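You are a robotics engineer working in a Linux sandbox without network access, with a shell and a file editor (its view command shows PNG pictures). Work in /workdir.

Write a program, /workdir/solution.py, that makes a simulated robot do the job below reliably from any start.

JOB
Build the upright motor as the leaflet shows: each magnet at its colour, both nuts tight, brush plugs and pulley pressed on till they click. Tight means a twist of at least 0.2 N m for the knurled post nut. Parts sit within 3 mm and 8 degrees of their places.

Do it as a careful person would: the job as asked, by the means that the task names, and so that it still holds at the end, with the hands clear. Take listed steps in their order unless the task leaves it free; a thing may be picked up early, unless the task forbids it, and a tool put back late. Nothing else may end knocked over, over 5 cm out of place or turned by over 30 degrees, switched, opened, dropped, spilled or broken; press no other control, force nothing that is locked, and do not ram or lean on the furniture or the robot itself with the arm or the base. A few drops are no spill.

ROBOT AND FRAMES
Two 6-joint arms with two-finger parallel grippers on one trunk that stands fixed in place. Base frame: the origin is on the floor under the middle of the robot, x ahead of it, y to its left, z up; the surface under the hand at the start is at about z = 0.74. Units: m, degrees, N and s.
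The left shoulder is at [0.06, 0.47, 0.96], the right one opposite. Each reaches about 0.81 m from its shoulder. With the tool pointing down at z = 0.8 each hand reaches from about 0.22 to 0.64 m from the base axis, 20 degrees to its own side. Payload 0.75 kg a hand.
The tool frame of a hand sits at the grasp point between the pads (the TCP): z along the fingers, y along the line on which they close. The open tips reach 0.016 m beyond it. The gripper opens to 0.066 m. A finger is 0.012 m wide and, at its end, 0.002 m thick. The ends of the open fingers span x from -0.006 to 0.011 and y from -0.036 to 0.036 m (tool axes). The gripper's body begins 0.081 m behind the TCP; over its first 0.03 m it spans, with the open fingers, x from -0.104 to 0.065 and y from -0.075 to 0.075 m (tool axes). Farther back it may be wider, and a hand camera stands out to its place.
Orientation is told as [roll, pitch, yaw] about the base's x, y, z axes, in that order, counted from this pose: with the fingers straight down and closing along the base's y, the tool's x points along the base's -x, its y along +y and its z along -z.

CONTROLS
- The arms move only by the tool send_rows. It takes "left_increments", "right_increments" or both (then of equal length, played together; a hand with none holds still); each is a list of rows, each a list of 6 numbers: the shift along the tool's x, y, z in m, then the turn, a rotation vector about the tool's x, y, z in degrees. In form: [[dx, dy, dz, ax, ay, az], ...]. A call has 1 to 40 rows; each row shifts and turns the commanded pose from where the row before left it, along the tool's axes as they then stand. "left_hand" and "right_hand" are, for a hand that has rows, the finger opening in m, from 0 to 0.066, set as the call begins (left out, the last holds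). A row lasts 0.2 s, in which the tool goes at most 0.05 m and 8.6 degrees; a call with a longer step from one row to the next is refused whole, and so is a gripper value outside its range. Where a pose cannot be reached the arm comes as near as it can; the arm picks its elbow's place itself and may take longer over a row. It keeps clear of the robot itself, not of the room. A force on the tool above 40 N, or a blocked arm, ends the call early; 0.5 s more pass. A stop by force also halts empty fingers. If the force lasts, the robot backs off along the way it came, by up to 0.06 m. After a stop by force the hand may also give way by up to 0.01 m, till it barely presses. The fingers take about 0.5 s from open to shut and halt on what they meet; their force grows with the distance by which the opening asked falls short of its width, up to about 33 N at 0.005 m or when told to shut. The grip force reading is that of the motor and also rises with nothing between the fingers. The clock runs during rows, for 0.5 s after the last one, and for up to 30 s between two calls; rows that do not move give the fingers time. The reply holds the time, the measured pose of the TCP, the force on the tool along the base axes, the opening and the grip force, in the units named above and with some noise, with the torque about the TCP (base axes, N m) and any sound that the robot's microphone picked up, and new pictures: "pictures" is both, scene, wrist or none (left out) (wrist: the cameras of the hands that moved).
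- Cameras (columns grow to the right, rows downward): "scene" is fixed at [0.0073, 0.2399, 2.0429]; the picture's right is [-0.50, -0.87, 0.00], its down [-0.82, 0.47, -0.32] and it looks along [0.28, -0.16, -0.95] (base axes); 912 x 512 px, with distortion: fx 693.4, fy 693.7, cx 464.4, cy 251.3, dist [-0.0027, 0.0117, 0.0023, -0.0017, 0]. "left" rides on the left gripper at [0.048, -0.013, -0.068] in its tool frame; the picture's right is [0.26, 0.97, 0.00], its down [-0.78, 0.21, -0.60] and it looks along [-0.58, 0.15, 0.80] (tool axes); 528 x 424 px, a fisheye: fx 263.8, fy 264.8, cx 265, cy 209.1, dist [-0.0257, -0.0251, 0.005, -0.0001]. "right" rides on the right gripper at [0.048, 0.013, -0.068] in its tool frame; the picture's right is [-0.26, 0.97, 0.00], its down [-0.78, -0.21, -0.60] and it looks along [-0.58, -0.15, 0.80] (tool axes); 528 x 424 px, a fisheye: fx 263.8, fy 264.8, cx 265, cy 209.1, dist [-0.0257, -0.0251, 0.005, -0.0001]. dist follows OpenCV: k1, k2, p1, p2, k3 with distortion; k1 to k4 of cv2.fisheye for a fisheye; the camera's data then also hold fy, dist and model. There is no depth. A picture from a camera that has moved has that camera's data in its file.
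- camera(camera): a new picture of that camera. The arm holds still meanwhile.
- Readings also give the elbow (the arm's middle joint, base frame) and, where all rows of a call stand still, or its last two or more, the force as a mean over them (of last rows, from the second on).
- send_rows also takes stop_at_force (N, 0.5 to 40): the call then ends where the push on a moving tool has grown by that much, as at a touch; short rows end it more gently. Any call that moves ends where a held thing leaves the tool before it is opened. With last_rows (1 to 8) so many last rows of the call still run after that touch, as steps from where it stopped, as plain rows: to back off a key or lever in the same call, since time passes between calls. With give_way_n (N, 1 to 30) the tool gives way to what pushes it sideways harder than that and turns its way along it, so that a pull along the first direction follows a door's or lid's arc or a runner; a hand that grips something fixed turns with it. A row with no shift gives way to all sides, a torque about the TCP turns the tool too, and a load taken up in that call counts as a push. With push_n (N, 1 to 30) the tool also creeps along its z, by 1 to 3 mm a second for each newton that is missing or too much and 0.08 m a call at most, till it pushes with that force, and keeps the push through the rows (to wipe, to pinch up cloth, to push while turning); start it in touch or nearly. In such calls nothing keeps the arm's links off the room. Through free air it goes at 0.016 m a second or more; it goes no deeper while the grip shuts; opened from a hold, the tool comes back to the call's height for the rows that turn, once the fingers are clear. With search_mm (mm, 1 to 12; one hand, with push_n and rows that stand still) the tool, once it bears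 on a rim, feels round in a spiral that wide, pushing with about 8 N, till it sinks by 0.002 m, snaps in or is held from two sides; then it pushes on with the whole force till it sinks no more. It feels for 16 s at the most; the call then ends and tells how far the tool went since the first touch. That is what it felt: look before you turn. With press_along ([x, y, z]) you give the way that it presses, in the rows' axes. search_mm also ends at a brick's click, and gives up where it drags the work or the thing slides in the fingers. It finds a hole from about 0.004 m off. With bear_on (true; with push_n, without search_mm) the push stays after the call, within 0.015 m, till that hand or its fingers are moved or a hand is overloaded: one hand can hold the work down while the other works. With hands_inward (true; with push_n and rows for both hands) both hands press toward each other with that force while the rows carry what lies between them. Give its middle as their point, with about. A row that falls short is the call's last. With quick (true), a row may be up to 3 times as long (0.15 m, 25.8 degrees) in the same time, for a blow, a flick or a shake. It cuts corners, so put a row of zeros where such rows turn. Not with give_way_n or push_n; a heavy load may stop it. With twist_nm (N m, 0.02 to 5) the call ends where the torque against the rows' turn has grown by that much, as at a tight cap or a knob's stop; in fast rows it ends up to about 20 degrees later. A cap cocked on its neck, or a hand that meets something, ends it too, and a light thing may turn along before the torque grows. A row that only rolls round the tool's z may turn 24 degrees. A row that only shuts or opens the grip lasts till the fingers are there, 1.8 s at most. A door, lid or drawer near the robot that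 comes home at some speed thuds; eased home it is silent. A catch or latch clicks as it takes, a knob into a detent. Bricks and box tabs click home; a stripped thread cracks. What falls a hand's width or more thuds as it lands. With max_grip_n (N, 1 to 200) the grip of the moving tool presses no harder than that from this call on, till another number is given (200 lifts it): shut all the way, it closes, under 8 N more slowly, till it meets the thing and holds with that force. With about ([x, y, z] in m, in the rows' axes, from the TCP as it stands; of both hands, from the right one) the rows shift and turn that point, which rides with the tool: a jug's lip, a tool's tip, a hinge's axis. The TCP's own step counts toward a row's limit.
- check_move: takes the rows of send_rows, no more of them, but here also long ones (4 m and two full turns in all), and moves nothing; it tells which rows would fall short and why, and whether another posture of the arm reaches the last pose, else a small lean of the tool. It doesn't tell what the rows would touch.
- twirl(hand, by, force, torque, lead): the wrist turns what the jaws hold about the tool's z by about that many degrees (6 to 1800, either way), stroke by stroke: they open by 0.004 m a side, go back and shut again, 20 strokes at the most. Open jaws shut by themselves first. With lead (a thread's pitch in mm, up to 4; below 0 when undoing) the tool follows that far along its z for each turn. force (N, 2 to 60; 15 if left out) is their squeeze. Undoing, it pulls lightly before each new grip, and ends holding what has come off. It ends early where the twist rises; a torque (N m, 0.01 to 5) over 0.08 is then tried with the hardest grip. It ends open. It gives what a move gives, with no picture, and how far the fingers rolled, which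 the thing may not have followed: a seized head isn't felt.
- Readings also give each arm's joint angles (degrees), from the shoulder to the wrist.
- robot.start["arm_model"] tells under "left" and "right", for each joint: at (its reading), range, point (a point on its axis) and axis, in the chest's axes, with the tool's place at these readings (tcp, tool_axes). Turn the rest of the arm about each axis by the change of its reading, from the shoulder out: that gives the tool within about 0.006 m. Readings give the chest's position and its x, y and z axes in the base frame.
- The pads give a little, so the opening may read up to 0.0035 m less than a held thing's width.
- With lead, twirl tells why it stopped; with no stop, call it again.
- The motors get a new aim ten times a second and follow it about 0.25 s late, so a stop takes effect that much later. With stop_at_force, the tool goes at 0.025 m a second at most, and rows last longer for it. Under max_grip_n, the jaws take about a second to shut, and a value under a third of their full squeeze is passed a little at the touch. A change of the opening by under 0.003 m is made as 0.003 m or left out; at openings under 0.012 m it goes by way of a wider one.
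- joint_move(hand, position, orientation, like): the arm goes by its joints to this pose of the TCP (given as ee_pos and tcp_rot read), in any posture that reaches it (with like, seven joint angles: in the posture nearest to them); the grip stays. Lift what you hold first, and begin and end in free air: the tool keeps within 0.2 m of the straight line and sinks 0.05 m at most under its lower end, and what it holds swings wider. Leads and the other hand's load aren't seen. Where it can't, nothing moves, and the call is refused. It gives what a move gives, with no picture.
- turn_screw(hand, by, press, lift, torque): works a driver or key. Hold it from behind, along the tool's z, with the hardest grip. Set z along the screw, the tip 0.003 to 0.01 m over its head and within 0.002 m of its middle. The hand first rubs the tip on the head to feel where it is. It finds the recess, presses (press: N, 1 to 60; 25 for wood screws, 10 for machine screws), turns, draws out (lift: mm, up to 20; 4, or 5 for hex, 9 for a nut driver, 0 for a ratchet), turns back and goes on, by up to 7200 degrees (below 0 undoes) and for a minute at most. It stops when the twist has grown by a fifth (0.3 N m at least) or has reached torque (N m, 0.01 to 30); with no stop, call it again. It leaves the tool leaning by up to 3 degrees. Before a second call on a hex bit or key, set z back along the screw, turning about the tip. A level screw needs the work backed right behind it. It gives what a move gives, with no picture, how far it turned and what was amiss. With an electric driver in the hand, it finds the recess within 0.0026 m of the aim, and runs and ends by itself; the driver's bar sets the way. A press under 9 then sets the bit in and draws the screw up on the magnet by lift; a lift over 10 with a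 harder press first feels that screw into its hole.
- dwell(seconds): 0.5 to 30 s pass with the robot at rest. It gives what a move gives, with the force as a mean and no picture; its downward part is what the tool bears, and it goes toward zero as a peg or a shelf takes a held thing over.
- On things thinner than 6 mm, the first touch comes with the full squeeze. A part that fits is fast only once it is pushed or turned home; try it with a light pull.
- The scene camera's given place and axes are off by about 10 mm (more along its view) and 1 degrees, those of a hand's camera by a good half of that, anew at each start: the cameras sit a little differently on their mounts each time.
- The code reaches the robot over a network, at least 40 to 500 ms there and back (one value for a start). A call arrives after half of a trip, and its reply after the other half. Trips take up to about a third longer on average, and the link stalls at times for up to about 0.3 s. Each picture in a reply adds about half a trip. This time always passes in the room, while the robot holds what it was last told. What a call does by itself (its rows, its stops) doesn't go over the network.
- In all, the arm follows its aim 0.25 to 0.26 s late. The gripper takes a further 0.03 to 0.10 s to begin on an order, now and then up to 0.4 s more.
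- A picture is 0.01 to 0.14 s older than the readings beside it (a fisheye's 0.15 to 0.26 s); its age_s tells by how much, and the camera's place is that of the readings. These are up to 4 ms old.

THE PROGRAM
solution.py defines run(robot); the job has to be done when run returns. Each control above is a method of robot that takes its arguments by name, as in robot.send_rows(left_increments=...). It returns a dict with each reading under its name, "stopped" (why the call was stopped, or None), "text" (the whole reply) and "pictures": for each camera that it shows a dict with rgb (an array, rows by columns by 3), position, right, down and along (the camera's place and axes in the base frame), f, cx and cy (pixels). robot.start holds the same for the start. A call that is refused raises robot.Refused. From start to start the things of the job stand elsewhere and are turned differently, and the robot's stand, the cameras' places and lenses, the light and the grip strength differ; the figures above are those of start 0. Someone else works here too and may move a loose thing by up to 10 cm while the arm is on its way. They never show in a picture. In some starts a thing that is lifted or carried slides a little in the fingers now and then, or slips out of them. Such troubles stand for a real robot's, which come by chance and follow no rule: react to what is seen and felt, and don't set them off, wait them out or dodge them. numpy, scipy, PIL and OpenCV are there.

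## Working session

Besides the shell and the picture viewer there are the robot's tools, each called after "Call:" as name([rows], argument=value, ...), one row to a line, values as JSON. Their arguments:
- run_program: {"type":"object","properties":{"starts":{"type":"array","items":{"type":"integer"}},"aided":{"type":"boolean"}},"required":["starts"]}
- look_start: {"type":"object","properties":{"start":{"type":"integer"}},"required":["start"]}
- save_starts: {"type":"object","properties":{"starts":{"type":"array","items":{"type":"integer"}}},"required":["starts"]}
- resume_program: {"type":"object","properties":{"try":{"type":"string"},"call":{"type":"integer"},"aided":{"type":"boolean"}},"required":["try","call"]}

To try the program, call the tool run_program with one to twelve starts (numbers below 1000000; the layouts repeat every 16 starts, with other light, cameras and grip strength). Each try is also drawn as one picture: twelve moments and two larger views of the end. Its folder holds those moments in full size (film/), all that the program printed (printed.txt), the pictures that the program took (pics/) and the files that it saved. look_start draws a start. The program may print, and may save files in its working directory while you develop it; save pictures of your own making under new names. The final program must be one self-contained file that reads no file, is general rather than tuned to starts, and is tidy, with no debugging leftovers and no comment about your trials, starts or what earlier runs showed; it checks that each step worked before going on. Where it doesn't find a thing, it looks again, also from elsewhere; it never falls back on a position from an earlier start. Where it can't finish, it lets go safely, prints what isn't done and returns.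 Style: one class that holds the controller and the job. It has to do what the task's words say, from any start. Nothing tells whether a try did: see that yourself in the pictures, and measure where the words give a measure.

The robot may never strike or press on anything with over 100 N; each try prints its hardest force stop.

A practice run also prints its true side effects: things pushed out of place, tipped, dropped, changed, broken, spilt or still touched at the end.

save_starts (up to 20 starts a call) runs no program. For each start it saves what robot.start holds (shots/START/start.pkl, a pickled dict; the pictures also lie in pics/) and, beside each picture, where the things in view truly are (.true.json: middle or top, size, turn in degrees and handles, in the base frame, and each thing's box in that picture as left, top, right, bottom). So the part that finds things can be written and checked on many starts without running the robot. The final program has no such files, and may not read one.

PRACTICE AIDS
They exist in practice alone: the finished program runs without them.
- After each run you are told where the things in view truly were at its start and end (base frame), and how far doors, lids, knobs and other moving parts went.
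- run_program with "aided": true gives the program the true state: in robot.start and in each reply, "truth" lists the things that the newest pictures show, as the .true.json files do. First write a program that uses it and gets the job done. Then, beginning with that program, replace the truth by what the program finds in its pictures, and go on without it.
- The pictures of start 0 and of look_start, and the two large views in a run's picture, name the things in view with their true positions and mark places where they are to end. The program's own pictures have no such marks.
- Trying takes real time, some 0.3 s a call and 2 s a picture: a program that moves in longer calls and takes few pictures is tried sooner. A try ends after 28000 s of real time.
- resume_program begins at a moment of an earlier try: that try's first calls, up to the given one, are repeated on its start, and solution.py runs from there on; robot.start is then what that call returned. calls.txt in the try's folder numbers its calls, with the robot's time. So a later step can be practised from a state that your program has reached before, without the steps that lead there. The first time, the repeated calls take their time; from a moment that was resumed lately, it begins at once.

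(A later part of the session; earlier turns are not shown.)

Call:
run_program(starts=[96,99,100,101,103,105], aided=true)

```text
start 96: the program ran to its end; ended at 1934 s after 644 calls; force stops 0; side effects: none; picture: runs/040_start96/film.png
truly, at the start (base frame, m): steel yoke ring middle [0.431, 0.235, 0.756], turned 164.0 degrees; red magnet middle [0.285, 0.132, 0.759], turned 174.0 degrees; blue magnet middle [0.29, 0.217, 0.759], turned -110.0 degrees; copper armature middle [0.4, -0.154, 0.789], turned 65.0 degrees; white thrust collar middle [0.383, -0.101, 0.744], turned -161.0 degrees; brown bearing bridge middle [0.582, 0.254, 0.744], turned -86.0 degrees; knurled post nut middle [0.24, -0.024, 0.746], turned -50.0 degrees; knurled post nut middle [0.289, -0.122, 0.746], turned 43.0 degrees; black brush plug middle [0.552, 0.074, 0.746], turned 16.0 degrees; black brush plug middle [0.405, -0.055, 0.746], turned 123.0 degrees; yellow drive pulley middle [0.454, -0.107, 0.746], turned -49.0 degrees; motor foot middle [0.4, 0.06, 0.786], turned -90.0 degrees; drilled parts block middle [0.535, -0.04, 0.751], turned -90.0 degrees; blue mailer right inner wall middle [0.377, 0.386, 0.741], turned to 0.0 degrees (shut 90.0, open 0.0); blue mailer right wall top middle [0.377, 0.42, 0.741], turned to 0.0 degrees (shut 90.0, open 0.0); blue mailer right outer wall middle [0.377, 0.455, 0.741], turned to 0.0 degrees (shut 90.0, open 0.0)
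truly, at the end (base frame, m): steel yoke ring middle [0.397, 0.06, 0.77], turned 131.0 degrees; red magnet middle [0.399, 0.078, 0.776], turned 84.0 degrees; blue magnet middle [0.396, 0.042, 0.776], turned -93.0 degrees; copper armature middle [0.398, 0.06, 0.804], turned -90.0 degrees; brown bearing bridge middle [0.397, 0.06, 0.819], turned -92.0 degrees; knurled post nut middle [0.399, 0.106, 0.829], turned -73.0 degrees; knurled post nut middle [0.396, 0.014, 0.829], turned 97.0 degrees; black brush plug middle [0.397, 0.046, 0.823], turned 75.0 degrees; black brush plug middle [0.398, 0.075, 0.822], turned -106.0 degrees; yellow drive pulley middle [0.398, 0.06, 0.846], turned 26.0 degrees; blue mailer right front ear middle [0.285, 0.463, 0.741], turned to -0.0 degrees (shut 90.0, open 0.0); blue mailer right wall top middle [0.377, 0.42, 0.741], turned to 0.0 degrees (shut 90.0, open 0.0); blue mailer right outer wall middle [0.377, 0.455, 0.741], turned to 0.0 degrees (shut 90.0, open 0.0); blue mailer right inner wall middle [0.377, 0.386, 0.741], turned to 0.0 degrees (shut 90.0, open 0.0); blue mailer right back ear middle [0.469, 0.463, 0.741], turned to 0.0 degrees (shut 90.0, open 0.0); blue mailer front wall middle [0.284, 0.595, 0.741], turned to 0.0 degrees (shut 90.0, open 0.0)
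truly, parts that move: blue mailer right inner wall turns from 90 (shut) to 0 (open) degrees: 0 at the start, 0 to 0 on the way, 0 at the end; blue mailer right wall top turns from 90 (shut) to 0 (open) degrees: 0 at the start, 0 to 0 on the way, 0 at the end; blue mailer right outer wall turns from 90 (shut) to 0 (open) degrees: 0 at the start, 0 to 0 on the way, 0 at the end; blue mailer right front ear turns from 90 (shut) to 0 (open) degrees: -0 at the start, -0 to -0 on the way, -0 at the end; blue mailer right back ear turns from 90 (shut) to 0 (open) degrees: 0 at the start, 0 to 0 on the way, 0 at the end; blue mailer right lid wing turns from 90 (shut) to 0 (open) degrees: 0 at the start, 0 to 0 on the way, 0 at the end; blue mailer front wall turns from 90 (shut) to 0 (open) degrees: 0 at the start, 0 to 0 on the way, 0 at the end
armature: the armature does not go in
bridge: the bridge is not between the fingers any more
The motor is built.
time 1933.6 calls 645

start 99: the program ran to its end; ended at 1608 s after 598 calls; force stops 0; side effects: none; picture: runs/040_start99/film.png
truly, at the start (base frame, m): steel yoke ring middle [0.33, 0.095, 0.756], turned 106.0 degrees; red magnet middle [0.369, 0.251, 0.759], turned -68.0 degrees; blue magnet middle [0.432, 0.161, 0.759], turned -71.0 degrees; copper armature middle [0.427, 0.267, 0.789], turned -91.0 degrees; white thrust collar middle [0.32, 0.011, 0.744], turned -51.0 degrees; brown bearing bridge middle [0.568, 0.235, 0.744], turned -121.0 degrees; knurled post nut middle [0.388, -0.074, 0.746], turned 125.0 degrees; knurled post nut middle [0.337, -0.056, 0.746], turned -14.0 degrees; black brush plug middle [0.512, -0.05, 0.746], turned 151.0 degrees; black brush plug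 middle [0.47, -0.067, 0.746], turned -77.0 degrees; yellow drive pulley middle [0.339, -0.154, 0.746], turned -6.0 degrees; motor foot middle [0.45, 0.06, 0.786], turned -90.0 degrees; blue mailer right inner wall middle [0.427, 0.386, 0.741], turned to 0.0 degrees (shut 90.0, open 0.0); blue mailer right wall top middle [0.427, 0.42, 0.741], turned to 0.0 degrees (shut 90.0, open 0.0); blue mailer right outer wall middle [0.427, 0.455, 0.741], turned to 0.0 degrees (shut 90.0, open 0.0); blue mailer right front ear middle [0.335, 0.463, 0.741], turned to -0.0 degrees (shut 90.0, open 0.0)
truly, at the end (base frame, m): steel yoke ring middle [0.445, 0.06, 0.77], turned 106.0 degrees; red magnet middle [0.447, 0.078, 0.776], turned 85.0 degrees; blue magnet middle [0.444, 0.04, 0.776], turned -91.0 degrees; copper armature middle [0.446, 0.059, 0.804], turned -140.0 degrees; brown bearing bridge middle [0.445, 0.06, 0.819], turned 87.0 degrees; knurled post nut middle [0.448, 0.105, 0.829], turned 132.0 degrees; knurled post nut middle [0.443, 0.013, 0.829], turned -10.0 degrees; black brush plug middle [0.446, 0.074, 0.822], turned -80.0 degrees; black brush plug middle [0.444, 0.045, 0.822], turned 99.0 degrees; yellow drive pulley middle [0.446, 0.059, 0.846], turned -20.0 degrees; blue mailer right front ear middle [0.335, 0.463, 0.741], turned to -0.0 degrees (shut 90.0, open 0.0); blue mailer right wall top middle [0.427, 0.42, 0.741], turned to 0.0 degrees (shut 90.0, open 0.0); blue mailer right inner wall middle [0.427, 0.386, 0.741], turned to 0.0 degrees (shut 90.0, open 0.0); blue mailer right outer wall middle [0.427, 0.455, 0.741], turned to 0.0 degrees (shut 90.0, open 0.0); blue mailer front wall middle [0.334, 0.595, 0.741], turned to 0.0 degrees (shut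 90.0, open 0.0); blue mailer middle [0.427, 0.595, 0.741], turned -90.0 degrees
truly, parts that move: blue mailer right inner wall turns from 90 (shut) to 0 (open) degrees: 0 at the start, 0 to 0 on the way, 0 at the end; blue mailer right wall top turns from 90 (shut) to 0 (open) degrees: 0 at the start, 0 to 0 on the way, 0 at the end; blue mailer right outer wall turns from 90 (shut) to 0 (open) degrees: 0 at the start, 0 to 0 on the way, 0 at the end; blue mailer right front ear turns from 90 (shut) to 0 (open) degrees: -0 at the start, -0 to -0 on the way, -0 at the end; blue mailer front wall turns from 90 (shut) to 0 (open) degrees: 0 at the start, 0 to 0 on the way, 0 at the end; blue mailer right back ear turns from 90 (shut) to 0 (open) degrees: 0 at the start, 0 to 0 on the way, 0 at the end; blue mailer right lid wing turns from 90 (shut) to 0 (open) degrees: 0 at the start, 0 to 0 on the way, 0 at the end; blue mailer back wall turns from 90 (shut) to 0 (open) degrees: -0 at the start, -0 to -0 on the way, -0 at the end
left plug: the left plug was not gripped well
pulley: the pulley is not where it was
The motor is built.
time 1607.6 calls 599

start 100: the program ran to its end; ended at 1503 s after 555 calls; force stops 0; side effects: none; picture: runs/040_start100/film.png
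truly, at the start (base frame, m): steel yoke ring middle [0.342, 0.388, 0.756], turned 135.0 degrees; red magnet middle [0.299, 0.183, 0.759], turned -119.0 degrees; blue magnet middle [0.353, 0.193, 0.759], turned -15.0 degrees; copper armature middle [0.557, 0.293, 0.789], turned 120.0 degrees; white thrust collar middle [0.563, 0.118, 0.744], turned 3.0 degrees; brown bearing bridge middle [0.448, 0.234, 0.744], turned -172.0 degrees; knurled post nut middle [0.303, 0.067, 0.746], turned 91.0 degrees; knurled post nut middle [0.381, -0.017, 0.746], turned 111.0 degrees; black brush plug middle [0.512, -0.035, 0.746], turned -60.0 degrees; black brush plug middle [0.529, 0.071, 0.746], turned 76.0 degrees; yellow drive pulley middle [0.391, -0.082, 0.746], turned 170.0 degrees; blue mailer right inner wall middle [0.427, 0.436, 0.741], turned to 0.0 degrees (shut 90.0, open 0.0); motor foot middle [0.45, 0.11, 0.786], turned -90.0 degrees; blue mailer right wall top middle [0.427, 0.47, 0.741], turned to 0.0 degrees (shut 90.0, open 0.0); blue mailer right outer wall middle [0.427, 0.505, 0.741], turned to 0.0 degrees (shut 90.0, open 0.0); blue mailer right front ear middle [0.335, 0.513, 0.741], turned to -0.0 degrees (shut 90.0, open 0.0)
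truly, at the end (base frame, m): steel yoke ring middle [0.446, 0.111, 0.77], turned 96.0 degrees; red magnet middle [0.447, 0.13, 0.776], turned 87.0 degrees; blue magnet middle [0.447, 0.092, 0.776], turned -90.0 degrees; copper armature middle [0.447, 0.11, 0.804], turned 38.0 degrees; brown bearing bridge middle [0.447, 0.11, 0.819], turned -92.0 degrees; knurled post nut middle [0.445, 0.064, 0.829], turned 100.0 degrees; knurled post nut middle [0.449, 0.156, 0.829], turned 119.0 degrees; black brush plug middle [0.446, 0.095, 0.822], turned 102.0 degrees; black brush plug middle [0.447, 0.124, 0.822], turned -117.0 degrees; yellow drive pulley middle [0.447, 0.11, 0.846], turned 152.0 degrees; blue mailer right front ear middle [0.335, 0.513, 0.741], turned to -0.0 degrees (shut 90.0, open 0.0); blue mailer right inner wall middle [0.427, 0.436, 0.741], turned to 0.0 degrees (shut 90.0, open 0.0); blue mailer right wall top middle [0.427, 0.47, 0.741], turned to 0.0 degrees (shut 90.0, open 0.0); blue mailer right outer wall middle [0.427, 0.505, 0.741], turned to 0.0 degrees (shut 90.0, open 0.0); blue mailer front wall middle [0.334, 0.645, 0.741], turned to 0.0 degrees (shut 90.0, open 0.0); blue mailer right back ear middle [0.519, 0.513, 0.741], turned to 0.0 degrees (shut 90.0, open 0.0)
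truly, parts that move: blue mailer right inner wall turns from 90 (shut) to 0 (open) degrees: 0 at the start, 0 to 0 on the way, 0 at the end; blue mailer right wall top turns from 90 (shut) to 0 (open) degrees: 0 at the start, 0 to 0 on the way, 0 at the end; blue mailer right outer wall turns from 90 (shut) to 0 (open) degrees: 0 at the start, 0 to 0 on the way, 0 at the end; blue mailer right front ear turns from 90 (shut) to 0 (open) degrees: -0 at the start, -0 to -0 on the way, -0 at the end; blue mailer front wall turns from 90 (shut) to 0 (open) degrees: 0 at the start, 0 to 0 on the way, 0 at the end; blue mailer right back ear turns from 90 (shut) to 0 (open) degrees: 0 at the start, 0 to 0 on the way, 0 at the end; blue mailer right lid wing turns from 90 (shut) to 0 (open) degrees: 0 at the start, 0 to 0 on the way, 0 at the end
The motor is built.
time 1502.7 calls 556

start 101: the program ran to its end; ended at 1419 s after 563 calls; force stops 0; side effects: none; picture: runs/040_start101/film.png
truly, at the start (base frame, m): steel yoke ring middle [0.315, 0.086, 0.756], turned -136.0 degrees; red magnet middle [0.4, 0.181, 0.759], turned 157.0 degrees; blue magnet middle [0.31, 0.249, 0.759], turned 80.0 degrees; copper armature middle [0.52, 0.176, 0.789], turned -31.0 degrees; white thrust collar middle [0.394, -0.099, 0.744], turned 106.0 degrees; brown bearing bridge middle [0.489, 0.278, 0.744], turned -129.0 degrees; knurled post nut middle [0.31, -0.062, 0.746], turned 48.0 degrees; knurled post nut middle [0.493, -0.061, 0.746], turned -22.0 degrees; black brush plug middle [0.466, -0.117, 0.746], turned -9.0 degrees; black brush plug middle [0.515, -0.149, 0.746], turned -168.0 degrees; yellow drive pulley middle [0.404, -0.147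, 0.746], turned -28.0 degrees; motor foot middle [0.45, 0.06, 0.786], turned -90.0 degrees; drilled parts block middle [0.585, -0.04, 0.751], turned -90.0 degrees; blue mailer right inner wall middle [0.427, 0.386, 0.741], turned to 0.0 degrees (shut 90.0, open 0.0); blue mailer right wall top middle [0.427, 0.42, 0.741], turned to 0.0 degrees (shut 90.0, open 0.0); blue mailer right front ear middle [0.335, 0.463, 0.741], turned to -0.0 degrees (shut 90.0, open 0.0)
truly, at the end (base frame, m): steel yoke ring middle [0.445, 0.06, 0.77], turned -135.0 degrees; red magnet middle [0.445, 0.079, 0.776], turned 88.0 degrees; blue magnet middle [0.445, 0.04, 0.776], turned -89.0 degrees; copper armature middle [0.445, 0.059, 0.804], turned -100.0 degrees; brown bearing bridge middle [0.445, 0.059, 0.819], turned 87.0 degrees; knurled post nut middle [0.443, 0.014, 0.829], turned 55.0 degrees; knurled post nut middle [0.448, 0.105, 0.829], turned -2.0 degrees; black brush plug middle [0.444, 0.044, 0.822], turned -93.0 degrees; black brush plug middle [0.446, 0.073, 0.822], turned -80.0 degrees; yellow drive pulley middle [0.445, 0.059, 0.846], turned -121.0 degrees; blue mailer right inner wall middle [0.427, 0.386, 0.741], turned to 0.0 degrees (shut 90.0, open 0.0); blue mailer right outer wall middle [0.427, 0.455, 0.741], turned to 0.0 degrees (shut 90.0, open 0.0); blue mailer front wall middle [0.334, 0.595, 0.741], turned to 0.0 degrees (shut 90.0, open 0.0); blue mailer middle [0.427, 0.595, 0.741], turned -90.0 degrees; blue mailer right back ear middle [0.519, 0.463, 0.741], turned to 0.0 degrees (shut 90.0, open 0.0); blue mailer back wall middle [0.52, 0.595, 0.741], turned to -0.0 degrees (shut 90.0, open 0.0)
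truly, parts that move: blue mailer right inner wall turns from 90 (shut) to 0 (open) degrees: 0 at the start, 0 to 0 on the way, 0 at the end; blue mailer right wall top turns from 90 (shut) to 0 (open) degrees: 0 at the start, 0 to 0 on the way, 0 at the end; blue mailer right front ear turns from 90 (shut) to 0 (open) degrees: -0 at the start, -0 to -0 on the way, -0 at the end; blue mailer right outer wall turns from 90 (shut) to 0 (open) degrees: 0 at the start, 0 to 0 on the way, 0 at the end; blue mailer front wall turns from 90 (shut) to 0 (open) degrees: 0 at the start, 0 to 0 on the way, 0 at the end; blue mailer right back ear turns from 90 (shut) to 0 (open) degrees: 0 at the start, 0 to 0 on the way, 0 at the end; blue mailer right lid wing turns from 90 (shut) to 0 (open) degrees: 0 at the start, 0 to 0 on the way, 0 at the end; blue mailer back wall turns from 90 (shut) to 0 (open) degrees: -0 at the start, -0 to -0 on the way, -0 at the end
left nut: the left nut is not where it was
The motor is built.
time 1418.7 calls 564

start 103: the program ran to its end; ended at 1692 s after 754 calls; force stops 0; side effects: none; picture: runs/040_start103/film.png
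truly, at the start (base frame, m): steel yoke ring middle [0.29, -0.111, 0.756], turned -84.0 degrees; red magnet middle [0.34, 0.04, 0.759], turned 112.0 degrees; blue magnet middle [0.307, 0.086, 0.759], turned 60.0 degrees; copper armature middle [0.567, -0.31, 0.789], turned -177.0 degrees; white thrust collar middle [0.585, -0.041, 0.744], turned -95.0 degrees; brown bearing bridge middle [0.493, 0.092, 0.744], turned -93.0 degrees; knurled post nut middle [0.368, -0.209, 0.746], turned -73.0 degrees; knurled post nut middle [0.286, -0.245, 0.746], turned 156.0 degrees; black brush plug middle [0.568, -0.084, 0.746], turned -121.0 degrees; black brush plug middle [0.444, -0.195, 0.746], turned -99.0 degrees; yellow drive pulley middle [0.384, -0.293, 0.746], turned -133.0 degrees; drilled parts block middle [0.535, -0.19, 0.751], turned -90.0 degrees; motor foot middle [0.4, -0.09, 0.786], turned -90.0 degrees; blue mailer right inner wall middle [0.377, 0.236, 0.741], turned to 0.0 degrees (shut 90.0, open 0.0); blue mailer right wall top middle [0.377, 0.27, 0.741], turned to 0.0 degrees (shut 90.0, open 0.0); blue mailer right outer wall middle [0.377, 0.305, 0.741], turned to 0.0 degrees (shut 90.0, open 0.0)
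truly, at the end (base frame, m): steel yoke ring middle [0.385, -0.089, 0.77], turned -86.0 degrees; red magnet middle [0.386, -0.07, 0.776], turned 87.0 degrees; blue magnet middle [0.385, -0.107, 0.776], turned -89.0 degrees; copper armature middle [0.385, -0.089, 0.804], turned -114.0 degrees; brown bearing bridge middle [0.385, -0.089, 0.819], turned -90.0 degrees; knurled post nut middle [0.368, -0.209, 0.746], turned -73.0 degrees; knurled post nut middle [0.384, -0.042, 0.829], turned 153.0 degrees; black brush plug middle [0.568, -0.084, 0.746], turned -121.0 degrees; black brush plug middle [0.444, -0.195, 0.746], turned -99.0 degrees; yellow drive pulley middle [0.384, -0.293, 0.746], turned -133.0 degrees; blue mailer front wall middle [0.284, 0.445, 0.741], turned to 0.0 degrees (shut 90.0, open 0.0); blue mailer middle [0.377, 0.445, 0.741], turned -90.0 degrees; blue mailer right front ear middle [0.285, 0.313, 0.741], turned to -0.0 degrees (shut 90.0, open 0.0); blue mailer right outer wall middle [0.377, 0.305, 0.741], turned to 0.0 degrees (shut 90.0, open 0.0); blue mailer left front ear middle [0.285, 0.577, 0.741], turned to -0.0 degrees (shut 90.0, open 0.0); blue mailer right wall top middle [0.377, 0.27, 0.741], turned to 0.0 degrees (shut 90.0, open 0.0)
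truly, parts that move: blue mailer right inner wall turns from 90 (shut) to 0 (open) degrees: 0 at the start, 0 to 0 on the way, 0 at the end; blue mailer right wall top turns from 90 (shut) to 0 (open) degrees: 0 at the start, 0 to 0 on the way, 0 at the end; blue mailer right outer wall turns from 90 (shut) to 0 (open) degrees: 0 at the start, 0 to 0 on the way, 0 at the end; blue mailer front wall turns from 90 (shut) to 0 (open) degrees: 0 at the start, 0 to 0 on the way, 0 at the end; blue mailer right front ear turns from 90 (shut) to 0 (open) degrees: -0 at the start, -0 to -0 on the way, -0 at the end; blue mailer left front ear turns from 90 (shut) to 0 (open) degrees: -0 at the start, -0 to -0 on the way, -0 at the end; blue mailer right back ear turns from 90 (shut) to 0 (open) degrees: 0 at the start, 0 to 0 on the way, 0 at the end; blue mailer right lid wing turns from 90 (shut) to 0 (open) degrees: 0 at the start, 0 to 0 on the way, 0 at the end
left nut: the left nut is not between the fingers any more
left nut: the left nut is not on its seat
left nut: the left nut is not tight
left nut: the left nut is not tight
left nut: the left nut is not tight
left nut: the left nut is not tight
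Not done: left nut, right nut, left plug, right plug, pulley
time 1691.5 calls 755

start 105: the program ran to its end; ended at 2171 s after 953 calls; force stops 0; side effects: none; picture: runs/040_start105/film.png
truly, at the start (base frame, m): steel yoke ring middle [0.413, 0.035, 0.756], turned -66.0 degrees; red magnet middle [0.321, 0.116, 0.759], turned 63.0 degrees; blue magnet middle [0.295, -0.019, 0.759], turned 26.0 degrees; copper armature middle [0.357, -0.229, 0.789], turned -50.0 degrees; white thrust collar middle [0.295, -0.169, 0.744], turned -121.0 degrees; brown bearing bridge middle [0.572, 0.007, 0.744], turned -50.0 degrees; knurled post nut middle [0.311, -0.116, 0.746], turned -106.0 degrees; knurled post nut middle [0.385, -0.298, 0.746], turned -3.0 degrees; black brush plug middle [0.478, -0.191, 0.746], turned -141.0 degrees; black brush plug middle [0.468, -0.315, 0.746], turned -63.0 degrees; yellow drive pulley middle [0.429, -0.247, 0.746], turned 14.0 degrees; motor foot middle [0.45, -0.09, 0.786], turned -90.0 degrees; blue mailer right inner wall middle [0.427, 0.236, 0.741], turned to 0.0 degrees (shut 90.0, open 0.0); blue mailer right wall top middle [0.427, 0.27, 0.741], turned to 0.0 degrees (shut 90.0, open 0.0); blue mailer right front ear middle [0.335, 0.313, 0.741], turned to -0.0 degrees (shut 90.0, open 0.0); blue mailer right outer wall middle [0.427, 0.305, 0.741], turned to 0.0 degrees (shut 90.0, open 0.0)
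truly, at the end (base frame, m): steel yoke ring middle [0.443, -0.089, 0.77], turned -79.0 degrees; red magnet middle [0.443, -0.07, 0.776], turned 91.0 degrees; blue magnet middle [0.444, -0.107, 0.776], turned -87.0 degrees; copper armature middle [0.444, -0.089, 0.804], turned -17.0 degrees; white thrust collar middle [0.443, -0.089, 0.81], turned -148.0 degrees; brown bearing bridge middle [0.443, -0.088, 0.819], turned -86.0 degrees; knurled post nut middle [0.44, -0.043, 0.829], turned 13.0 degrees; knurled post nut middle [0.446, -0.134, 0.829], turned 131.0 degrees; black brush plug middle [0.478, -0.191, 0.746], turned -141.0 degrees; black brush plug middle [0.468, -0.315, 0.746], turned -63.0 degrees; yellow drive pulley middle [0.429, -0.247, 0.746], turned 14.0 degrees; blue mailer front wall middle [0.334, 0.445, 0.741], turned to 0.0 degrees (shut 90.0, open 0.0); blue mailer right front ear middle [0.335, 0.313, 0.741], turned to -0.0 degrees (shut 90.0, open 0.0); blue mailer middle [0.427, 0.445, 0.741], turned -90.0 degrees; blue mailer left front ear middle [0.335, 0.577, 0.741], turned to -0.0 degrees (shut 90.0, open 0.0); blue mailer right outer wall middle [0.427, 0.305, 0.741], turned to 0.0 degrees (shut 90.0, open 0.0)
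truly, parts that move: blue mailer right inner wall turns from 90 (shut) to 0 (open) degrees: 0 at the start, 0 to 0 on the way, 0 at the end; blue mailer right wall top turns from 90 (shut) to 0 (open) degrees: 0 at the start, 0 to 0 on the way, 0 at the end; blue mailer right front ear turns from 90 (shut) to 0 (open) degrees: -0 at the start, -0 to -0 on the way, -0 at the end; blue mailer right outer wall turns from 90 (shut) to 0 (open) degrees: 0 at the start, 0 to 0 on the way, 0 at the end; blue mailer front wall turns from 90 (shut) to 0 (open) degrees: 0 at the start, 0 to 0 on the way, 0 at the end; blue mailer left front ear turns from 90 (shut) to 0 (open) degrees: -0 at the start, -0 to -0 on the way, -0 at the end; blue mailer right back ear turns from 90 (shut) to 0 (open) degrees: 0 at the start, 0 to 0 on the way, 0 at the end; blue mailer right lid wing turns from 90 (shut) to 0 (open) degrees: 0 at the start, 0 to 0 on the way, 0 at the end
left nut: the left nut is not on its seat
right nut: the right nut is not tight
right nut: the right nut is not tight
right nut: the right nut is not tight
right nut: the right nut is not tight
right nut: the right nut is not tight
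right nut: the fingers have slipped off the right nut
Not done: right nut, left plug, right plug, pulley
time 2170.8 calls 954
```

```bash
cd /workdir && for s in 96 99 100 101 103 105; do echo == $s; W=230 dev/g 040_start$s 0 1999 'twists|MISHAP' ; done
```

```text
== 96
208 MISHAP the armature does not go in
302 MISHAP the bridge is not between the fingers any more
427 twists 33.0 0.06 [0.22 0.31 0.39] [-1.77 47.09 88.93]
534 twists 32.3 0.07 [0.21 0.28 0.31] [0.62 -46.37 91.77]
== 99
313 twists 32.6 0.1 [0.08 0.09 0.22 0.32] [-1.95 47.83 86.98]
419 twists 32.8 0.04 [0.29 0.31 0.34] [-1.1 -45.12 88.02]
436 MISHAP the left plug was not gripped well
553 MISHAP the pulley is not where it was
== 100
348 twists 27.1 0.09 [0.24 0.2 0.19 0.14 0.14 0.11 0.29 0.33] [-1.76 48.11 87.54]
443 twists 27.0 0.05 [0.14 0.13 0.22 0.3 0.31] [-3.5 -45.88 88.61]
== 101
249 MISHAP the left nut is not where it was
342 twists 33.1 0.06 [0.21 0.27 0.17 0.11 0.14 0.3 0.33] [-0.42 47.4 88.89]
456 twists 33.0 0.07 [0.26 0.35] [-2.08 -44.68 88.53]
== 103
306 MISHAP the left nut is not between the fingers any more
382 MISHAP the left nut is not on its seat
454 twists 33.4 0.11 [-0.01 0.01 0.05 -0.02 0.03 -0.01 -0.04 -0.03 0.02 0.02 -0.02] [-3.5 43.73 88.71]
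472 twists 33.4 0.13 [-0.06 -0.04 -0.04 -0.02 -0.06 -0.02 -0.01 -0.08 -0.05 -0.05 -0.03] [-1.2 45.11 87.78]
492 twists 32.9 0.08 [0.01 0.08 0.05 0.02 0.03 0.05 0. -0. 0.06 0.08 0.05] [-2.88 44.54 88.18]
496 MISHAP the left nut is not tight
539 twists 33.5 0.05 [0.09 0.07 0.04 0.06 0.1 0.11 0.07 0.12 0.1 0.07 0.08] [-2.15 45.24 88.85]
557 twists 33.2 0.08 [0.06 0.05 0.06 0.04 -0.02 0.06 0.02 -0.01 0.07 0.01 0.03] [-1.57 45.33 88.31]
575 twists 32.8 0.08 [-0.02 0.07 0.02 0.03 -0.07 0.03 0.07 0.02 0.01 0.08 0.05] [-1.14 45.54 87.79]
579 MISHAP the left nut is not tight
625 twists 32.1 0.06 [0.03 0.04 0.03 0.09 0.02 0.07 0.03 0.02 -0. 0.07 0.06] [-0.64 45.77 87.97]
649 twists 33.4 0.09 [0.04 -0. 0.03 0.04 0.02 0.01 -0.01 -0.02 0.05 0.01 -0.] [-0.93 46.22 89.15]
669 twists 32.9 0.05 [0.1 0.04 0.06 0.02 0.04 0.04 0.05 0.01 0.02 0.05 0.02] [-2.37 44.95 86.05]
673 MISHAP the left nut is not tight
712 twists 32.8 0.12 [-0.06 -0.03 -0.06 -0.01 0.05 0. -0.03 -0.02 0.01 -0.01 -0.01] [-1.25 46.02 88.29]
730 twists 33.2 0.07 [0.05 0.07 0.04 0.04 0.07 0.04 0.04 0.02 0.01 0.03 0.05] [-2.38 44.5 87.23]
748 twists 33.3 0.05 [0.03 0.05 0.04 0.11 0.07 0.05 0.04 0.04 0.05 0.01 0.05] [-1.08 45.96 87.97]
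752 MISHAP the left nut is not tight
== 105
307 MISHAP the left nut is not on its seat
474 twists 33.0 0.06 [0.22 0.25 0.18 0.1 0.26 0.36] [-1.86 43.79 88.48]
565 twists 32.9 0.06 [0.01 0.02 0. -0.03 0. -0.01 -0.01 0.02 0.03 -0. 0.02] [-2.26 -46.62 85.58]
587 twists 33.2 0.04 [-0.01 0.06 0.04 0.05 0.02 -0.01 0.02 0.07 0.04 0.04 0.02] [-1.71 -46.16 88.03]
605 twists 33.0 0.08 [0.01 -0.05 0.03 0.05 0.01 0.02 0.02 0.02 0.02 -0.05 0.01] [-2.64 -46.2 88.64]
609 MISHAP the right nut is not tight
652 twists 33.3 0.07 [0.06 0.01 0.01 0.02 0.03 0.04 0.04 0.01 0.02 0.01 0.05] [-3.17 -47.17 88.84]
670 twists 33.3 0.01 [0.08 0.09 0.06 0.04 0.13 0.12 0.09 0.11 0.14 0.07 0.1] [-1.5 -46.58 88.56]
688 twists 32.8 0.08 [-0. 0.02 0.01 -0.03 0.09 0.03 0.03 0.01 0.03 0.05 0.03] [-1.85 -47.25 87.86]
692 MISHAP the right nut is not tight
735 twists 33.5 0.03 [0.03 0.03 0.03 0.12 0. 0.02 0.13 0.06 -0.02 0.1 0.13] [-0.55 -46.77 89.11]
755 twists 32.6 0.03 [0.03 0.09 0.05 0.09 0.04 0.03 -0.01 0.05 0.05 0.04 0.1] [-0.23 -46.47 88.91]
773 twists 32.6 0.02 [0.06 0.05 0.08 0.06 0.14 0.08 0.07 0.05 0.09 0.14 0.11] [-1.31 -46.85 88.15]
777 MISHAP the right nut is not tight
816 twists 32.6 0.01 [0.14 0.04 0.11 0.15 0.1 0.13 0.1 0.09 0.07 0.08 0.12] [-1.21 -46.31 88.55]
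834 twists 33.3 0.05 [0.05 0.14 0.06 0.07 0.08 0.06 0.04 0.08 0.08 0.02 0.1] [-1.03 -46.9 88.63]
852 twists 32.6 0.07 [0.06 0.03 -0.03 0.06 0.08 -0.03 0.01 0.04 0.06 0.05 0.02] [-0.68 -46.23 88.33]
856 MISHAP the right nut is not tight
897 twists 33.3 0.02 [0.04 0.02 0.07 0.03 -0.01 0.04 0.04 0.07 0.09 0.05 0.13] [-1.79 -47.16 88.93]
915 twists 33.0 0.04 [0.02 0.09 0.02 0.04 0.05 0.05 0.04 0.05 0.07 0.07 0.06] [-1.3 -46.94 88.38]
935 twists 32.8 0.08 [0.01 -0.01 -0.01 -0.01 0.06 0.03 -0.05 0.06 0.02 0.06 0.01] [-0.09 -46.54 88.29]
939 MISHAP the right nut is not tight
951 MISHAP the fingers have slipped off the right nut
```

```bash
cd /workdir && W=200 dev/g 040_start103 290 500 ; 
```

```text
290 dry [-0.05 0.6 0.83]
291 peck 92.39 [0. 0.] [0.51 -0.63 -3.2] [1.4, -2.2, 2.8] 27.4
292 lower 72.39 [-0.27 -0.6 1.83] [0.9, 1.5, 5.7]
295 foot sup 0.78 n 142 [-0.07 -1.64 -0.17 -0.01 0.08 0.15]
295 placed sup 0.94 n 192 [0.77 0.48 -0.31 0.12 0.53 0.01]
295 DONE bridge t=762 [('brown bea', [399, -89, 819], -90.0, 0), ('motor foo', [400, -90, 786], -90.0, 0)]
295 route left nut [('r', 0.4), ('r', 0.1)] 0.0 0.04 24.2
299 rest sup 0.95 n 135 left nut [0.4 -0.71 -0.64 0. 0. -0.]
301 rest sup 0.95 n 141 left nut [0.26 -0.47 -1.05 -0. -0. 0.]
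302 at grasp [0.7 1.12 0.07 -0.24 0.3 0.33] -0.07 -3.66 50.8 [0.4, 0.9, 1.8]
303 shut 23.4 33.2 [0.1, 0.0, 4.4]
305 stopped  1 (right hand): the held thing left the tool
306 MISHAP the left nut is not between the fingers any more
315 spotted sup 0.89 n 368 left nut 0.87 [-118.57 -157.98 6.22] 0.0
315 route left nut [('r', 0.1), ('r', 0.9)] 10.0 9.98 24.2
317 rest sup 0.89 n 130 left nut [0.1 -0.12 0.28 0. 0. 0.]
319 rest sup 0.89 n 134 left nut [-0.05 -0.26 -0.15 -0. -0. -0.]
320 at grasp [0.68 0.45 -0.09 -0.09 0.2 -0.12] 0.21 -2.42 50.2 [-0.5, -0.1, 3.0]
321 shut 23.4 32.9 [-1.2, 0.7, 3.7]
323 held sup 0.86 n 123 [-0.3 -0.15 0. -0.05 0. 0.03] loose [-0.3 -0.23 0.63] slide 0.0 False
327 held sup 0.82 n 121 [0.76 0.21 0. 0.05 -0. -0.04] loose [0.77 0.02 1.15] slide -0.0 False
327 foot sup 0.90 n 112 [-0.26 0.46 -0.41 0.01 -0.03 0.24]
330 held sup 0.77 n 121 [0.01 0.04 0. 0.03 0. -0.03] loose [0.02 -0.1 0.23] slide -0.0 False
330 foot sup 0.98 n 99 [-0.3 0.08 0.04 -0. -0.01 -0.12]
331 dry [-0.47 0.17 5.08]
333 peck 91.86 [0. 0.] [0.2 -0.11 -1.92] [0.7, 1.9, 12.7] 23.4
335 peck 91.86 [-0.6 0.3] [-6.62 -0.92 -1.8] [-5.5, -3.0, 15.4] 23.4
336 peck 91.86 [-0.6 0.3] [-0.1 4.67 1.67] [-0.5, 2.6, 13.7] 23.4
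337 peck 91.86 [-0.6 0.3] [-0.48 1.66 1.59] [0.9, 3.3, 11.6] 23.4
338 peck 91.86 [-0.3 0.] [-0.55 0.69 1.51] [-0.4, 2.6, 14.1] 23.4
341 held sup 0.83 n 121 [0.07 -0.03 0. -0.01 -0.51 0.02] loose [0.09 -0.22 0.48] slide -0.0 True
341 foot sup 0.78 n 126 [-5.24 -0.67 0.12 -0. 0.01 0.84]
345 held sup 0.76 n 121 [-0.02 0.03 0. -0.37 0.16 0.16] loose [-0. -0.15 0.17] slide -0.0 True
345 foot sup 0.93 n 101 [0.11 -0.01 -0.17 0. -0.01 -0.02]
346 dry [0.16 0.07 6.64]
348 peck 91.8 [0. 0.] [-0.09 0.27 -1.48] [0.4, 1.0, 11.3] 23.4
349 peck 91.8 [0.3 -0.9] [-7.03 -2.42 -0.89] [-2.9, -1.6, 13.1] 23.4
350 peck 91.8 [0.3 -0.9] [-1.68 -0.2 -0.32] [-3.0, -0.3, 13.5] 23.4
351 peck 91.8 [0.9 -0.9] [3.17 3.32 2.96] [0.9, 2.5, 11.3] 23.4
352 peck 91.8 [0.9 -0.9] [0.55 -0.45 2.75] [-0.1, 1.6, 13.4] 23.4
353 peck 91.8 [-0.9 1.2] [0.56 1.52 2.83] [0.0, 2.0, 13.0] 23.4
356 held sup 0.78 n 118 [0.81 0.06 0. 0.98 1.47 -0.34] loose [0.84 -0.17 0.42] slide -0.0 True
356 foot sup 0.91 n 118 [-1.44 -0.21 0.04 0. 0.01 0.66]
360 held sup 0.83 n 113 [-0.4 0.08 0. -0.46 -3.29 0.13] loose [-0.35 -0.29 1.3] slide 0.0 True
360 foot sup 0.95 n 95 [0.14 0.23 -0.05 -0. -0. 0.05]
364 held sup 0.77 n 124 [0.87 0.03 0. -0.36 6.43 0.14] loose [0.88 -0.03 -1.59] slide -0.0 True
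364 foot sup 0.94 n 99 [0.11 -0.18 0.03 -0. 0. -0.03]
365 dry [0.41 -1. 4.33]
366 peck 91.82 [0. 0.] [0.47 -1.24 -0.56] [-1.5, -0.5, 7.2] 23.4
367 peck 91.82 [-0.3 0.3] [-6.13 -1.65 -0.4] [-4.8, -5.2, 11.9] 23.4
368 peck 91.82 [-0.3 0.3] [-5.05 0.53 -0.72] [-5.3, -3.3, 15.3] 23.4
369 peck 91.82 [-0.3 0.3] [2.54 5.98 -0.94] [-0.7, 2.9, 9.9] 23.4
371 peck 91.82 [-0.3 0.3] [4.69 0.38 -1.71] [0.2, -0.2, 11.2] 23.4
372 peck 91.82 [-0.3 0.3] [2.85 -0.63 -2.48] [2.5, 3.4, 8.4] 23.4
373 lower 85.32 [0.94 -0.02 3.81] [1.6, 2.3, 11.6]
376 foot sup 0.37 n 141 [-4.11 3.46 0.27 0. 0. 0.77]
376 foot sup 0.69 n 141 [-8.65 2.55 0.11 -0. 0. -0.86]
376 placed sup 0.27 n 129 [0.74 -0.57 -0.82 3.23 2.07 0.]
380 foot sup 0.90 n 170 [0.94 -0.32 0.06 -0.02 -0.01 -0.19]
380 placed sup 0.18 n 86 [-0.12 0.03 -1.33 -0.11 -0.71 0.]
382 foot sup 0.85 n 210 [-0.99 -1.45 -0.08 0.01 0.01 0.1]
382 placed sup 0.15 n 88 [-0.16 0.18 1.04 -0.75 -0.65 0.]
382 MISHAP the left nut is not on its seat
390 spotted sup 0.71 n 222 left nut 0.52 [83.16 28.62 6.35] 0.0
390 route left nut [('r', 1.0), ('r', 0.9)] 15.0 15.0 24.2
392 rest sup 0.82 n 142 left nut [-0.14 -2.14 -2.27 0. -0. 0.]
396 rest sup 0.81 n 149 left nut [1.72 -0.38 -3.21 0. -0. 0.]
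397 at grasp [0.19 -0.99 -1.59 0.34 -0.2 0.04] 1.49 -1.49 50.2 [0.1, 0.8, 2.6]
398 shut 23.8 33.0 [-5.7, -4.8, 4.6]
400 held sup 0.82 n 124 [0.36 0.32 0. 0.08 -0. -0.17] loose [0.28 -0.24 4.41] slide -0.0 False
405 held sup 0.75 n 124 [-0.01 0.01 0. 0. 0. 0.] loose [-0.09 -0.52 2.17] slide -0.0 False
405 foot sup 0.78 n 193 [0.36 1.17 -0.06 -0.01 -0.01 0.09]
407 held sup 0.78 n 123 [-0.01 -0.03 0. 0.04 -0. -0.08] loose [-0.1 -0.64 2.85] slide -0.0 False
407 foot sup 0.81 n 189 [-0. 0.01 -0.04 -0. -0. -0.01]
408 dry [-0.08 0.09 6.84]
410 peck 91.8 [0. 0.] [1.54 2.67 -1.73] [-0.9, -1.4, 9.0] 23.8
411 peck 91.8 [0. 0.] [-1.56 -0.59 -5.14] [0.3, 0.6, 1.3] 23.8
412 lower 85.3 [-0.77 -0.21 -0.44] [0.1, 0.7, 1.1]
415 foot sup 0.80 n 218 [-0.05 0.04 0.06 0. 0.01 -0.01]
415 placed sup 0.79 n 109 [-0.52 0.34 -3.84 -0.52 -0.32 -0.]
418 foot sup 0.82 n 205 [-0.42 0.08 -0.01 0.01 -0. -0.09]
422 centred 1 [-0.59 -0.33 -0.56]
423 foot sup 0.88 n 86 [-0.12 0.6 0.1 -0.01 0.01 -0.02]
423 placed sup 0.82 n 109 [-0.11 0.36 -4.17 0.04 -1.95 0.]
430 centred 3 [0.41 -1.27 0.48]
431 foot sup 0.89 n 88 [0.06 0.1 0.05 -0. -0. 0.05]
431 placed sup 0.79 n 109 [-0.1 -0.16 -3.87 1.16 -1.65 0.]
434 centred 1 [-0.04 -0.87 0.04]
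435 foot sup 0.86 n 89 [0.1 -0.4 -0.03 0. 0. -0.14]
435 placed sup 0.85 n 109 [-0.1 0.17 -4.09 0.99 -2.46 -0.]
440 centred 2 [0.06 -1.48 0.41]
443 loaded 23.8 [-0.63 41.84 88.68] [2.2, 2.0, 7.9]
454 twists 33.4 0.11 [-0.01 0.01 0.05 -0.02 0.03 -0.01 -0.04 -0.03 0.02 0.02 -0.02] [-3.5 43.73 88.71]
458 centred 1 [1.17 -1.07 0.3]
461 loaded 23.8 [0.25 44.19 87.79] [3.6, 5.8, 7.9]
472 twists 33.4 0.13 [-0.06 -0.04 -0.04 -0.02 -0.06 -0.02 -0.01 -0.08 -0.05 -0.05 -0.03] [-1.2 45.11 87.78]
478 centred 2 [0.24 -1.34 -0.98]
481 loaded 23.1 [0.04 42.67 88.53] [-1.5, -2.0, 3.6]
492 twists 32.9 0.08 [0.01 0.08 0.05 0.02 0.03 0.05 0. -0. 0.06 0.08 0.05] [-2.88 44.54 88.18]
496 foot sup 0.86 n 233 [0.31 -0.18 -0.05 0. -0.01 0.07]
496 placed sup 0.74 n 105 [-0.4 0.43 -3.31 -0.87 -0.38 -0.]
496 MISHAP the left nut is not tight
499 foot sup 0.81 n 217 [-0.11 0.18 -0.06 0.01 -0. -0.11]
```

```bash
cd /workdir && W=170 dev/g 040_start105 270 610 | grep -v ' foot sup' | head -150; cat dev/tr.py dev/calls.py
```

```text
271 held sup 0.75 n 134 [-0.04 0.04 0. 0.05 -0. -0.07] loose [-0.04 -0.08 0.37] slide 0.0 False
272 dry [0.54 0.38 7.25]
273 peck 91.94 [0. 0.] [0.48 0.75 -0.6] [0.7, 1.0, 2.0] 23.4
275 peck 91.94 [-0.3 -0.3] [-0.31 0.44 -3.35] [-0.8, -1.0, 5.2] 23.4
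276 lower 85.44 [-0.08 0.55 3.14] [2.9, 2.3, 9.9]
279 placed sup 0.78 n 148 [-0.18 0.03 6.15 -0.61 -0.29 -0.]
295 centred 3 [-0.82 -0.96 -3.58]
296 placed sup 0.83 n 148 [-0. 0.15 5.15 1.28 -0.93 -0.]
298 heard thud
299 centred 1 [-0.88 -1.05 -0.62]
300 placed sup 0.13 n 148 [-0.34 0.17 12.42 -0.66 -3.04 0.]
301 placed sup 0.12 n 149 [-0.43 0.18 12.4 -1.13 -3.11 -0.]
305 placed sup 0.18 n 90 [-0.09 0.03 -1.09 -0.31 -0.46 -0.]
307 placed sup 0.18 n 84 [0.03 0.02 1.89 0.22 0.18 0.]
307 MISHAP the left nut is not on its seat
315 spotted sup 0.65 n 90 left nut 0.28 [119.35 -49.61 6.36] 0.0
315 spotted sup 0.44 n 140 left nut 0.35 [113.83 -51.89 6.39] 180.0
317 spot sup 0.91 n 179 right
341 spot sup 0.79 n 182 left
361 spotted sup 0.75 n 616 parts block 0.74 [134.68 -101.2 10.57] 0.0
361 spotted sup 0.83 n 418 pulley 0.81 [-22.05 -156.85 5.81] 0.0
361 spotted sup 0.88 n 270 left plug 0.85 [17.01 -224.46 6.07] 90.0
361 spotted sup 0.85 n 294 right plug 0.81 [26.94 -101.1 6.4] 90.0
361 spotted sup 0.88 n 374 left nut 0.85 [-139.3 -24.85 6.19] 0.0
361 spotted sup 0.58 n 377 right nut 0.51 [15.35 204.3 5.7] 0.0
361 route left nut [('r', 0.1), ('r', 1.5)] 10.0 10.0 24.2
365 rest sup 0.97 n 121 left nut [-0.27 0.29 -0.72 -0. -0. -0.]
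368 rest sup 0.89 n 133 left nut [0.35 -0.38 -0.56 -0. 0. 0.]
369 at grasp [-0.55 0.21 -1.21 -0.32 -0.44 0.01] 1.09 -2.09 51.0 [0.5, -1.0, 2.8]
370 shut 23.4 33.2 [1.4, 2.1, 5.4]
372 held sup 0.84 n 120 [0.19 -0.02 0. -0.01 0. 0.01] loose [0.22 -0.13 0.69] slide -0.0 False
377 held sup 0.72 n 120 [-0. 0.21 -0. -0.05 -0. 0.04] loose [0.02 0.15 0.04] slide -0.0 False
382 held sup 0.73 n 121 [-0.02 -0.03 -0. -0.01 -0. 0.01] loose [0.01 -0.14 0.29] slide -0.0 False
383 dry [-0.62 0.02 5.52]
384 peck 91.85 [0. 0.] [0.31 -0.37 -3.27] [-1.2, -1.8, 6.7] 23.4
385 lower 85.35 [0.49 -0.27 3.13] [0.8, 1.9, 10.6]
388 placed sup 0.83 n 132 [-0.04 0.03 5.31 1.17 -0.3 0.]
400 centred 2 [-0.13 0.03 1.94]
401 placed sup 0.84 n 147 [-0.05 0.13 5.18 0.97 -0.67 -0.]
404 centred 1 [-0.07 0.2 -0.88]
405 placed sup 0.83 n 147 [0.15 -0.04 4.61 1.2 -0.37 0.]
410 centred 2 [0.2 1.51 -0.27]
411 placed sup 0.81 n 148 [0.03 -0.08 4.04 0.76 -0.26 0.]
420 centred 3 [1.35 -1.3 -1.65]
421 placed sup 0.80 n 147 [-0.01 0.06 3.05 1.21 -0.29 -0.]
430 centred 3 [-1.33 -2.11 -2.01]
431 placed sup 0.83 n 148 [-0.07 0.08 2.45 1.41 -0.36 0.]
440 centred 3 [1.41 1.11 0.93]
441 placed sup 0.82 n 148 [0.19 -0.09 1.69 0.91 -0.72 -0.]
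446 centred 2 [1.04 -0.83 -1.44]
447 placed sup 0.85 n 148 [0.02 0.04 0.83 1.04 -0.11 -0.]
454 centred 3 [1.74 -0.8 -0.06]
455 placed sup 0.88 n 148 [0.02 0.03 0.09 1.41 -0.39 -0.]
456 stopped  33 (right hand): the torque grew by the amount asked
465 centred 3 [-3.12 -2.32 -0.61]
468 loaded 23.7 [-0.18 44.72 88.59] [4.7, 5.3, 5.3]
474 twists 33.0 0.06 [0.22 0.25 0.18 0.1 0.26 0.36] [-1.86 43.79 88.48]
478 placed sup 0.89 n 141 [0.08 0.21 -0.16 0.18 0.04 -0.]
478 DONE left nut t=1253 []
478 route right nut [('l', 0.0), ('l', 0.0), ('r', 0.0), ('r', 0.0)] 0.0 0.0 24.2
483 rest sup 0.82 n 134 right nut [-0.07 1.21 -3.69 -0. 0. -0.]
486 rest sup 0.65 n 143 right nut [0.2 0.14 -2.3 -0. -0. -0.]
487 at grasp [0.34 -0.04 0.7 -0.34 0.25 0.18] -0.7 -2.21 50.1 [-1.5, 0.8, 1.1]
488 shut 23.4 33.1 [-0.4, -0.9, 3.9]
490 held sup 0.65 n 125 [0.21 -0.34 0. -0.01 0. -0.] loose [0.09 0.31 4.16] slide -0.0 False
492 held sup 0.67 n 124 [-0.04 -0.08 0. -0.01 0. 0.] loose [-0.17 0.64 2.6] slide -0.0 False
495 set down [-1.37 0.32 0.23 0.09 0.21 -0.18]
497 route right nut [('r', 0.0), ('r', 0.0)] 0.0 0.01 24.2
502 rest sup 0.80 n 133 right nut [-1.06 -1.45 -3.22 0. 0. 0.]
504 rest sup 0.80 n 141 right nut [1.11 -0.45 -4. -0. 0. -0.]
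505 at grasp [-1.21 -0.92 -1.03 0.26 -0.19 0.09] 1.03 -3.08 50.1 [1.0, 1.3, 2.2]
506 shut 23.4 33.1 [2.7, 4.1, 6.3]
508 held sup 0.64 n 119 [0.24 0.55 0. -0.03 0. 0.04] loose [0.49 -0.23 4.66] slide -0.0 False
508 held sup 0.68 n 122 [0.46 0.59 0. -0.83 2.2 0.44] loose [0.67 -0.1 4.02] slide -0.0 True
512 held sup 0.75 n 117 [0.07 0.15 -0. -0.03 0. 0.02] loose [0.32 -0.64 2.63] slide -0.0 False
515 held sup 0.77 n 117 [-0.02 -0.04 -0. -0. 0. 0.01] loose [0.26 -0.9 3.12] slide -0.0 False
516 dry [0.89 -0.93 6.19]
517 peck 91.9 [0. 0.] [1.42 -0.82 -0.21] [1.4, 0.4, 10.6] 23.4
519 peck 91.9 [0. 0.] [-0.32 0.47 -2.09] [-3.1, -2.1, 11.2] 23.4
520 peck 91.9 [0. -0.3] [-1.42 -0.29 -6.42] [-0.9, -0.1, 1.5] 23.4
521 lower 85.4 [-0.87 -0.4 -1.58] [-2.4, -2.6, 2.0]
524 placed sup 0.75 n 105 [-0.13 -0.22 -3.93 0.26 1. 0.]
533 centred 1 [0.61 -0.7 0.14]
534 placed sup 0.80 n 113 [0.24 -0.43 -4.37 -0.48 1. 0.]
541 centred 3 [-0.29 -1.06 -0.51]
542 placed sup 0.72 n 112 [0.36 -0.6 -3.01 2.41 3.18 0.02]
545 centred 1 [-0.1 -0.21 -0.33]
546 placed sup 0.82 n 94 [0.29 0.13 -4.89 0.41 -0.1 -0.]
551 centred 2 [0.52 -0.92 0.83]
554 loaded 23.4 [-0.89 -47.59 89.04] [-0.7, -0.9, 4.6]
565 twists 32.9 0.06 [0.01 0.02 0. -0.03 0. -0.01 -0.01 0.02 0.03 -0. 0.02] [-2.26 -46.62 85.58]
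573 centred 3 [-0.07 0.35 -1.02]
576 loaded 23.4 [-1.06 -46.75 87.81] [-1.2, -1.5, 2.3]
587 twists 33.2 0.04 [-0.01 0.06 0.04 0.05 0.02 -0.01 0.02 0.07 0.04 0.04 0.02] [-1.71 -46.16 88.03]
591 centred 1 [0.01 -1.38 0.13]
594 loaded 23.4 [-0.76 -47.09 88.5] [3.8, 4.0, 6.6]
605 twists 33.0 0.08 [0.01 -0.05 0.03 0.05 0.01 0.02 0.02 0.02 0.02 -0.05 0.01] [-2.64 -46.2 88.64]
609 placed sup 0.73 n 104 [-0.11 0.3 -4.12 -1.33 0.13 0.]
609 MISHAP the right nut is not tight
"""tr.py RUN NAME a z: a thing's truth, call by call (only changes)"""
from dims import *
L=log_of(sys.argv[1]); last=None
for n in range(int(sys.argv[3]),min(int(sys.argv[4])+1,len(L))):
    r=L[n]['r']; now=[((np.array(t['centre'])*1e3).round().astype(int).tolist(),t['yaw'],t.get('tilt')) for t in r.get('truth',[]) if sys.argv[2] in t['name'] and 'panel' not in t['name'] and 'centre' in t]
    if now!=last: print(n,*now,'w %.1f %.1f'%(r['left_gripper_width']*1e3,r['right_gripper_width']*1e3),r.get('heard') or '')
    last=now
"""calls.py RUN a z: readings per call; tip in the foot frame"""
from dims import *
L=log_of(sys.argv[1]); a,z=int(sys.argv[2]),int(sys.argv[3]); b=builder(sys.argv[1],a)
for n in range(a,z+1):
    l=L[n]; r=l['r']; kw=l['kw']; b.reply=r; h='left' if 'left_increments' in kw else 'right'
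    opts={k.replace(h+'_',''):round(v,3) if isinstance(v,float) else v for k,v in kw.items() if 'incr' not in k}; T=invert(b.foot)@b.tool(h)
    print(n,h[0],len(kw[h+'_increments']),opts,'tip',apply(T,FINGERTIP).round(1),'lean %.0f'%tilt(T@POINTING_DOWN),'q',b.angles(h).round().astype(int),'w %.1f'%b.opening(h),'F',np.round(r[h+'_wrist_force']).astype(int),(r['stopped'] or '')[11:60],r.get('heard') or '')
```

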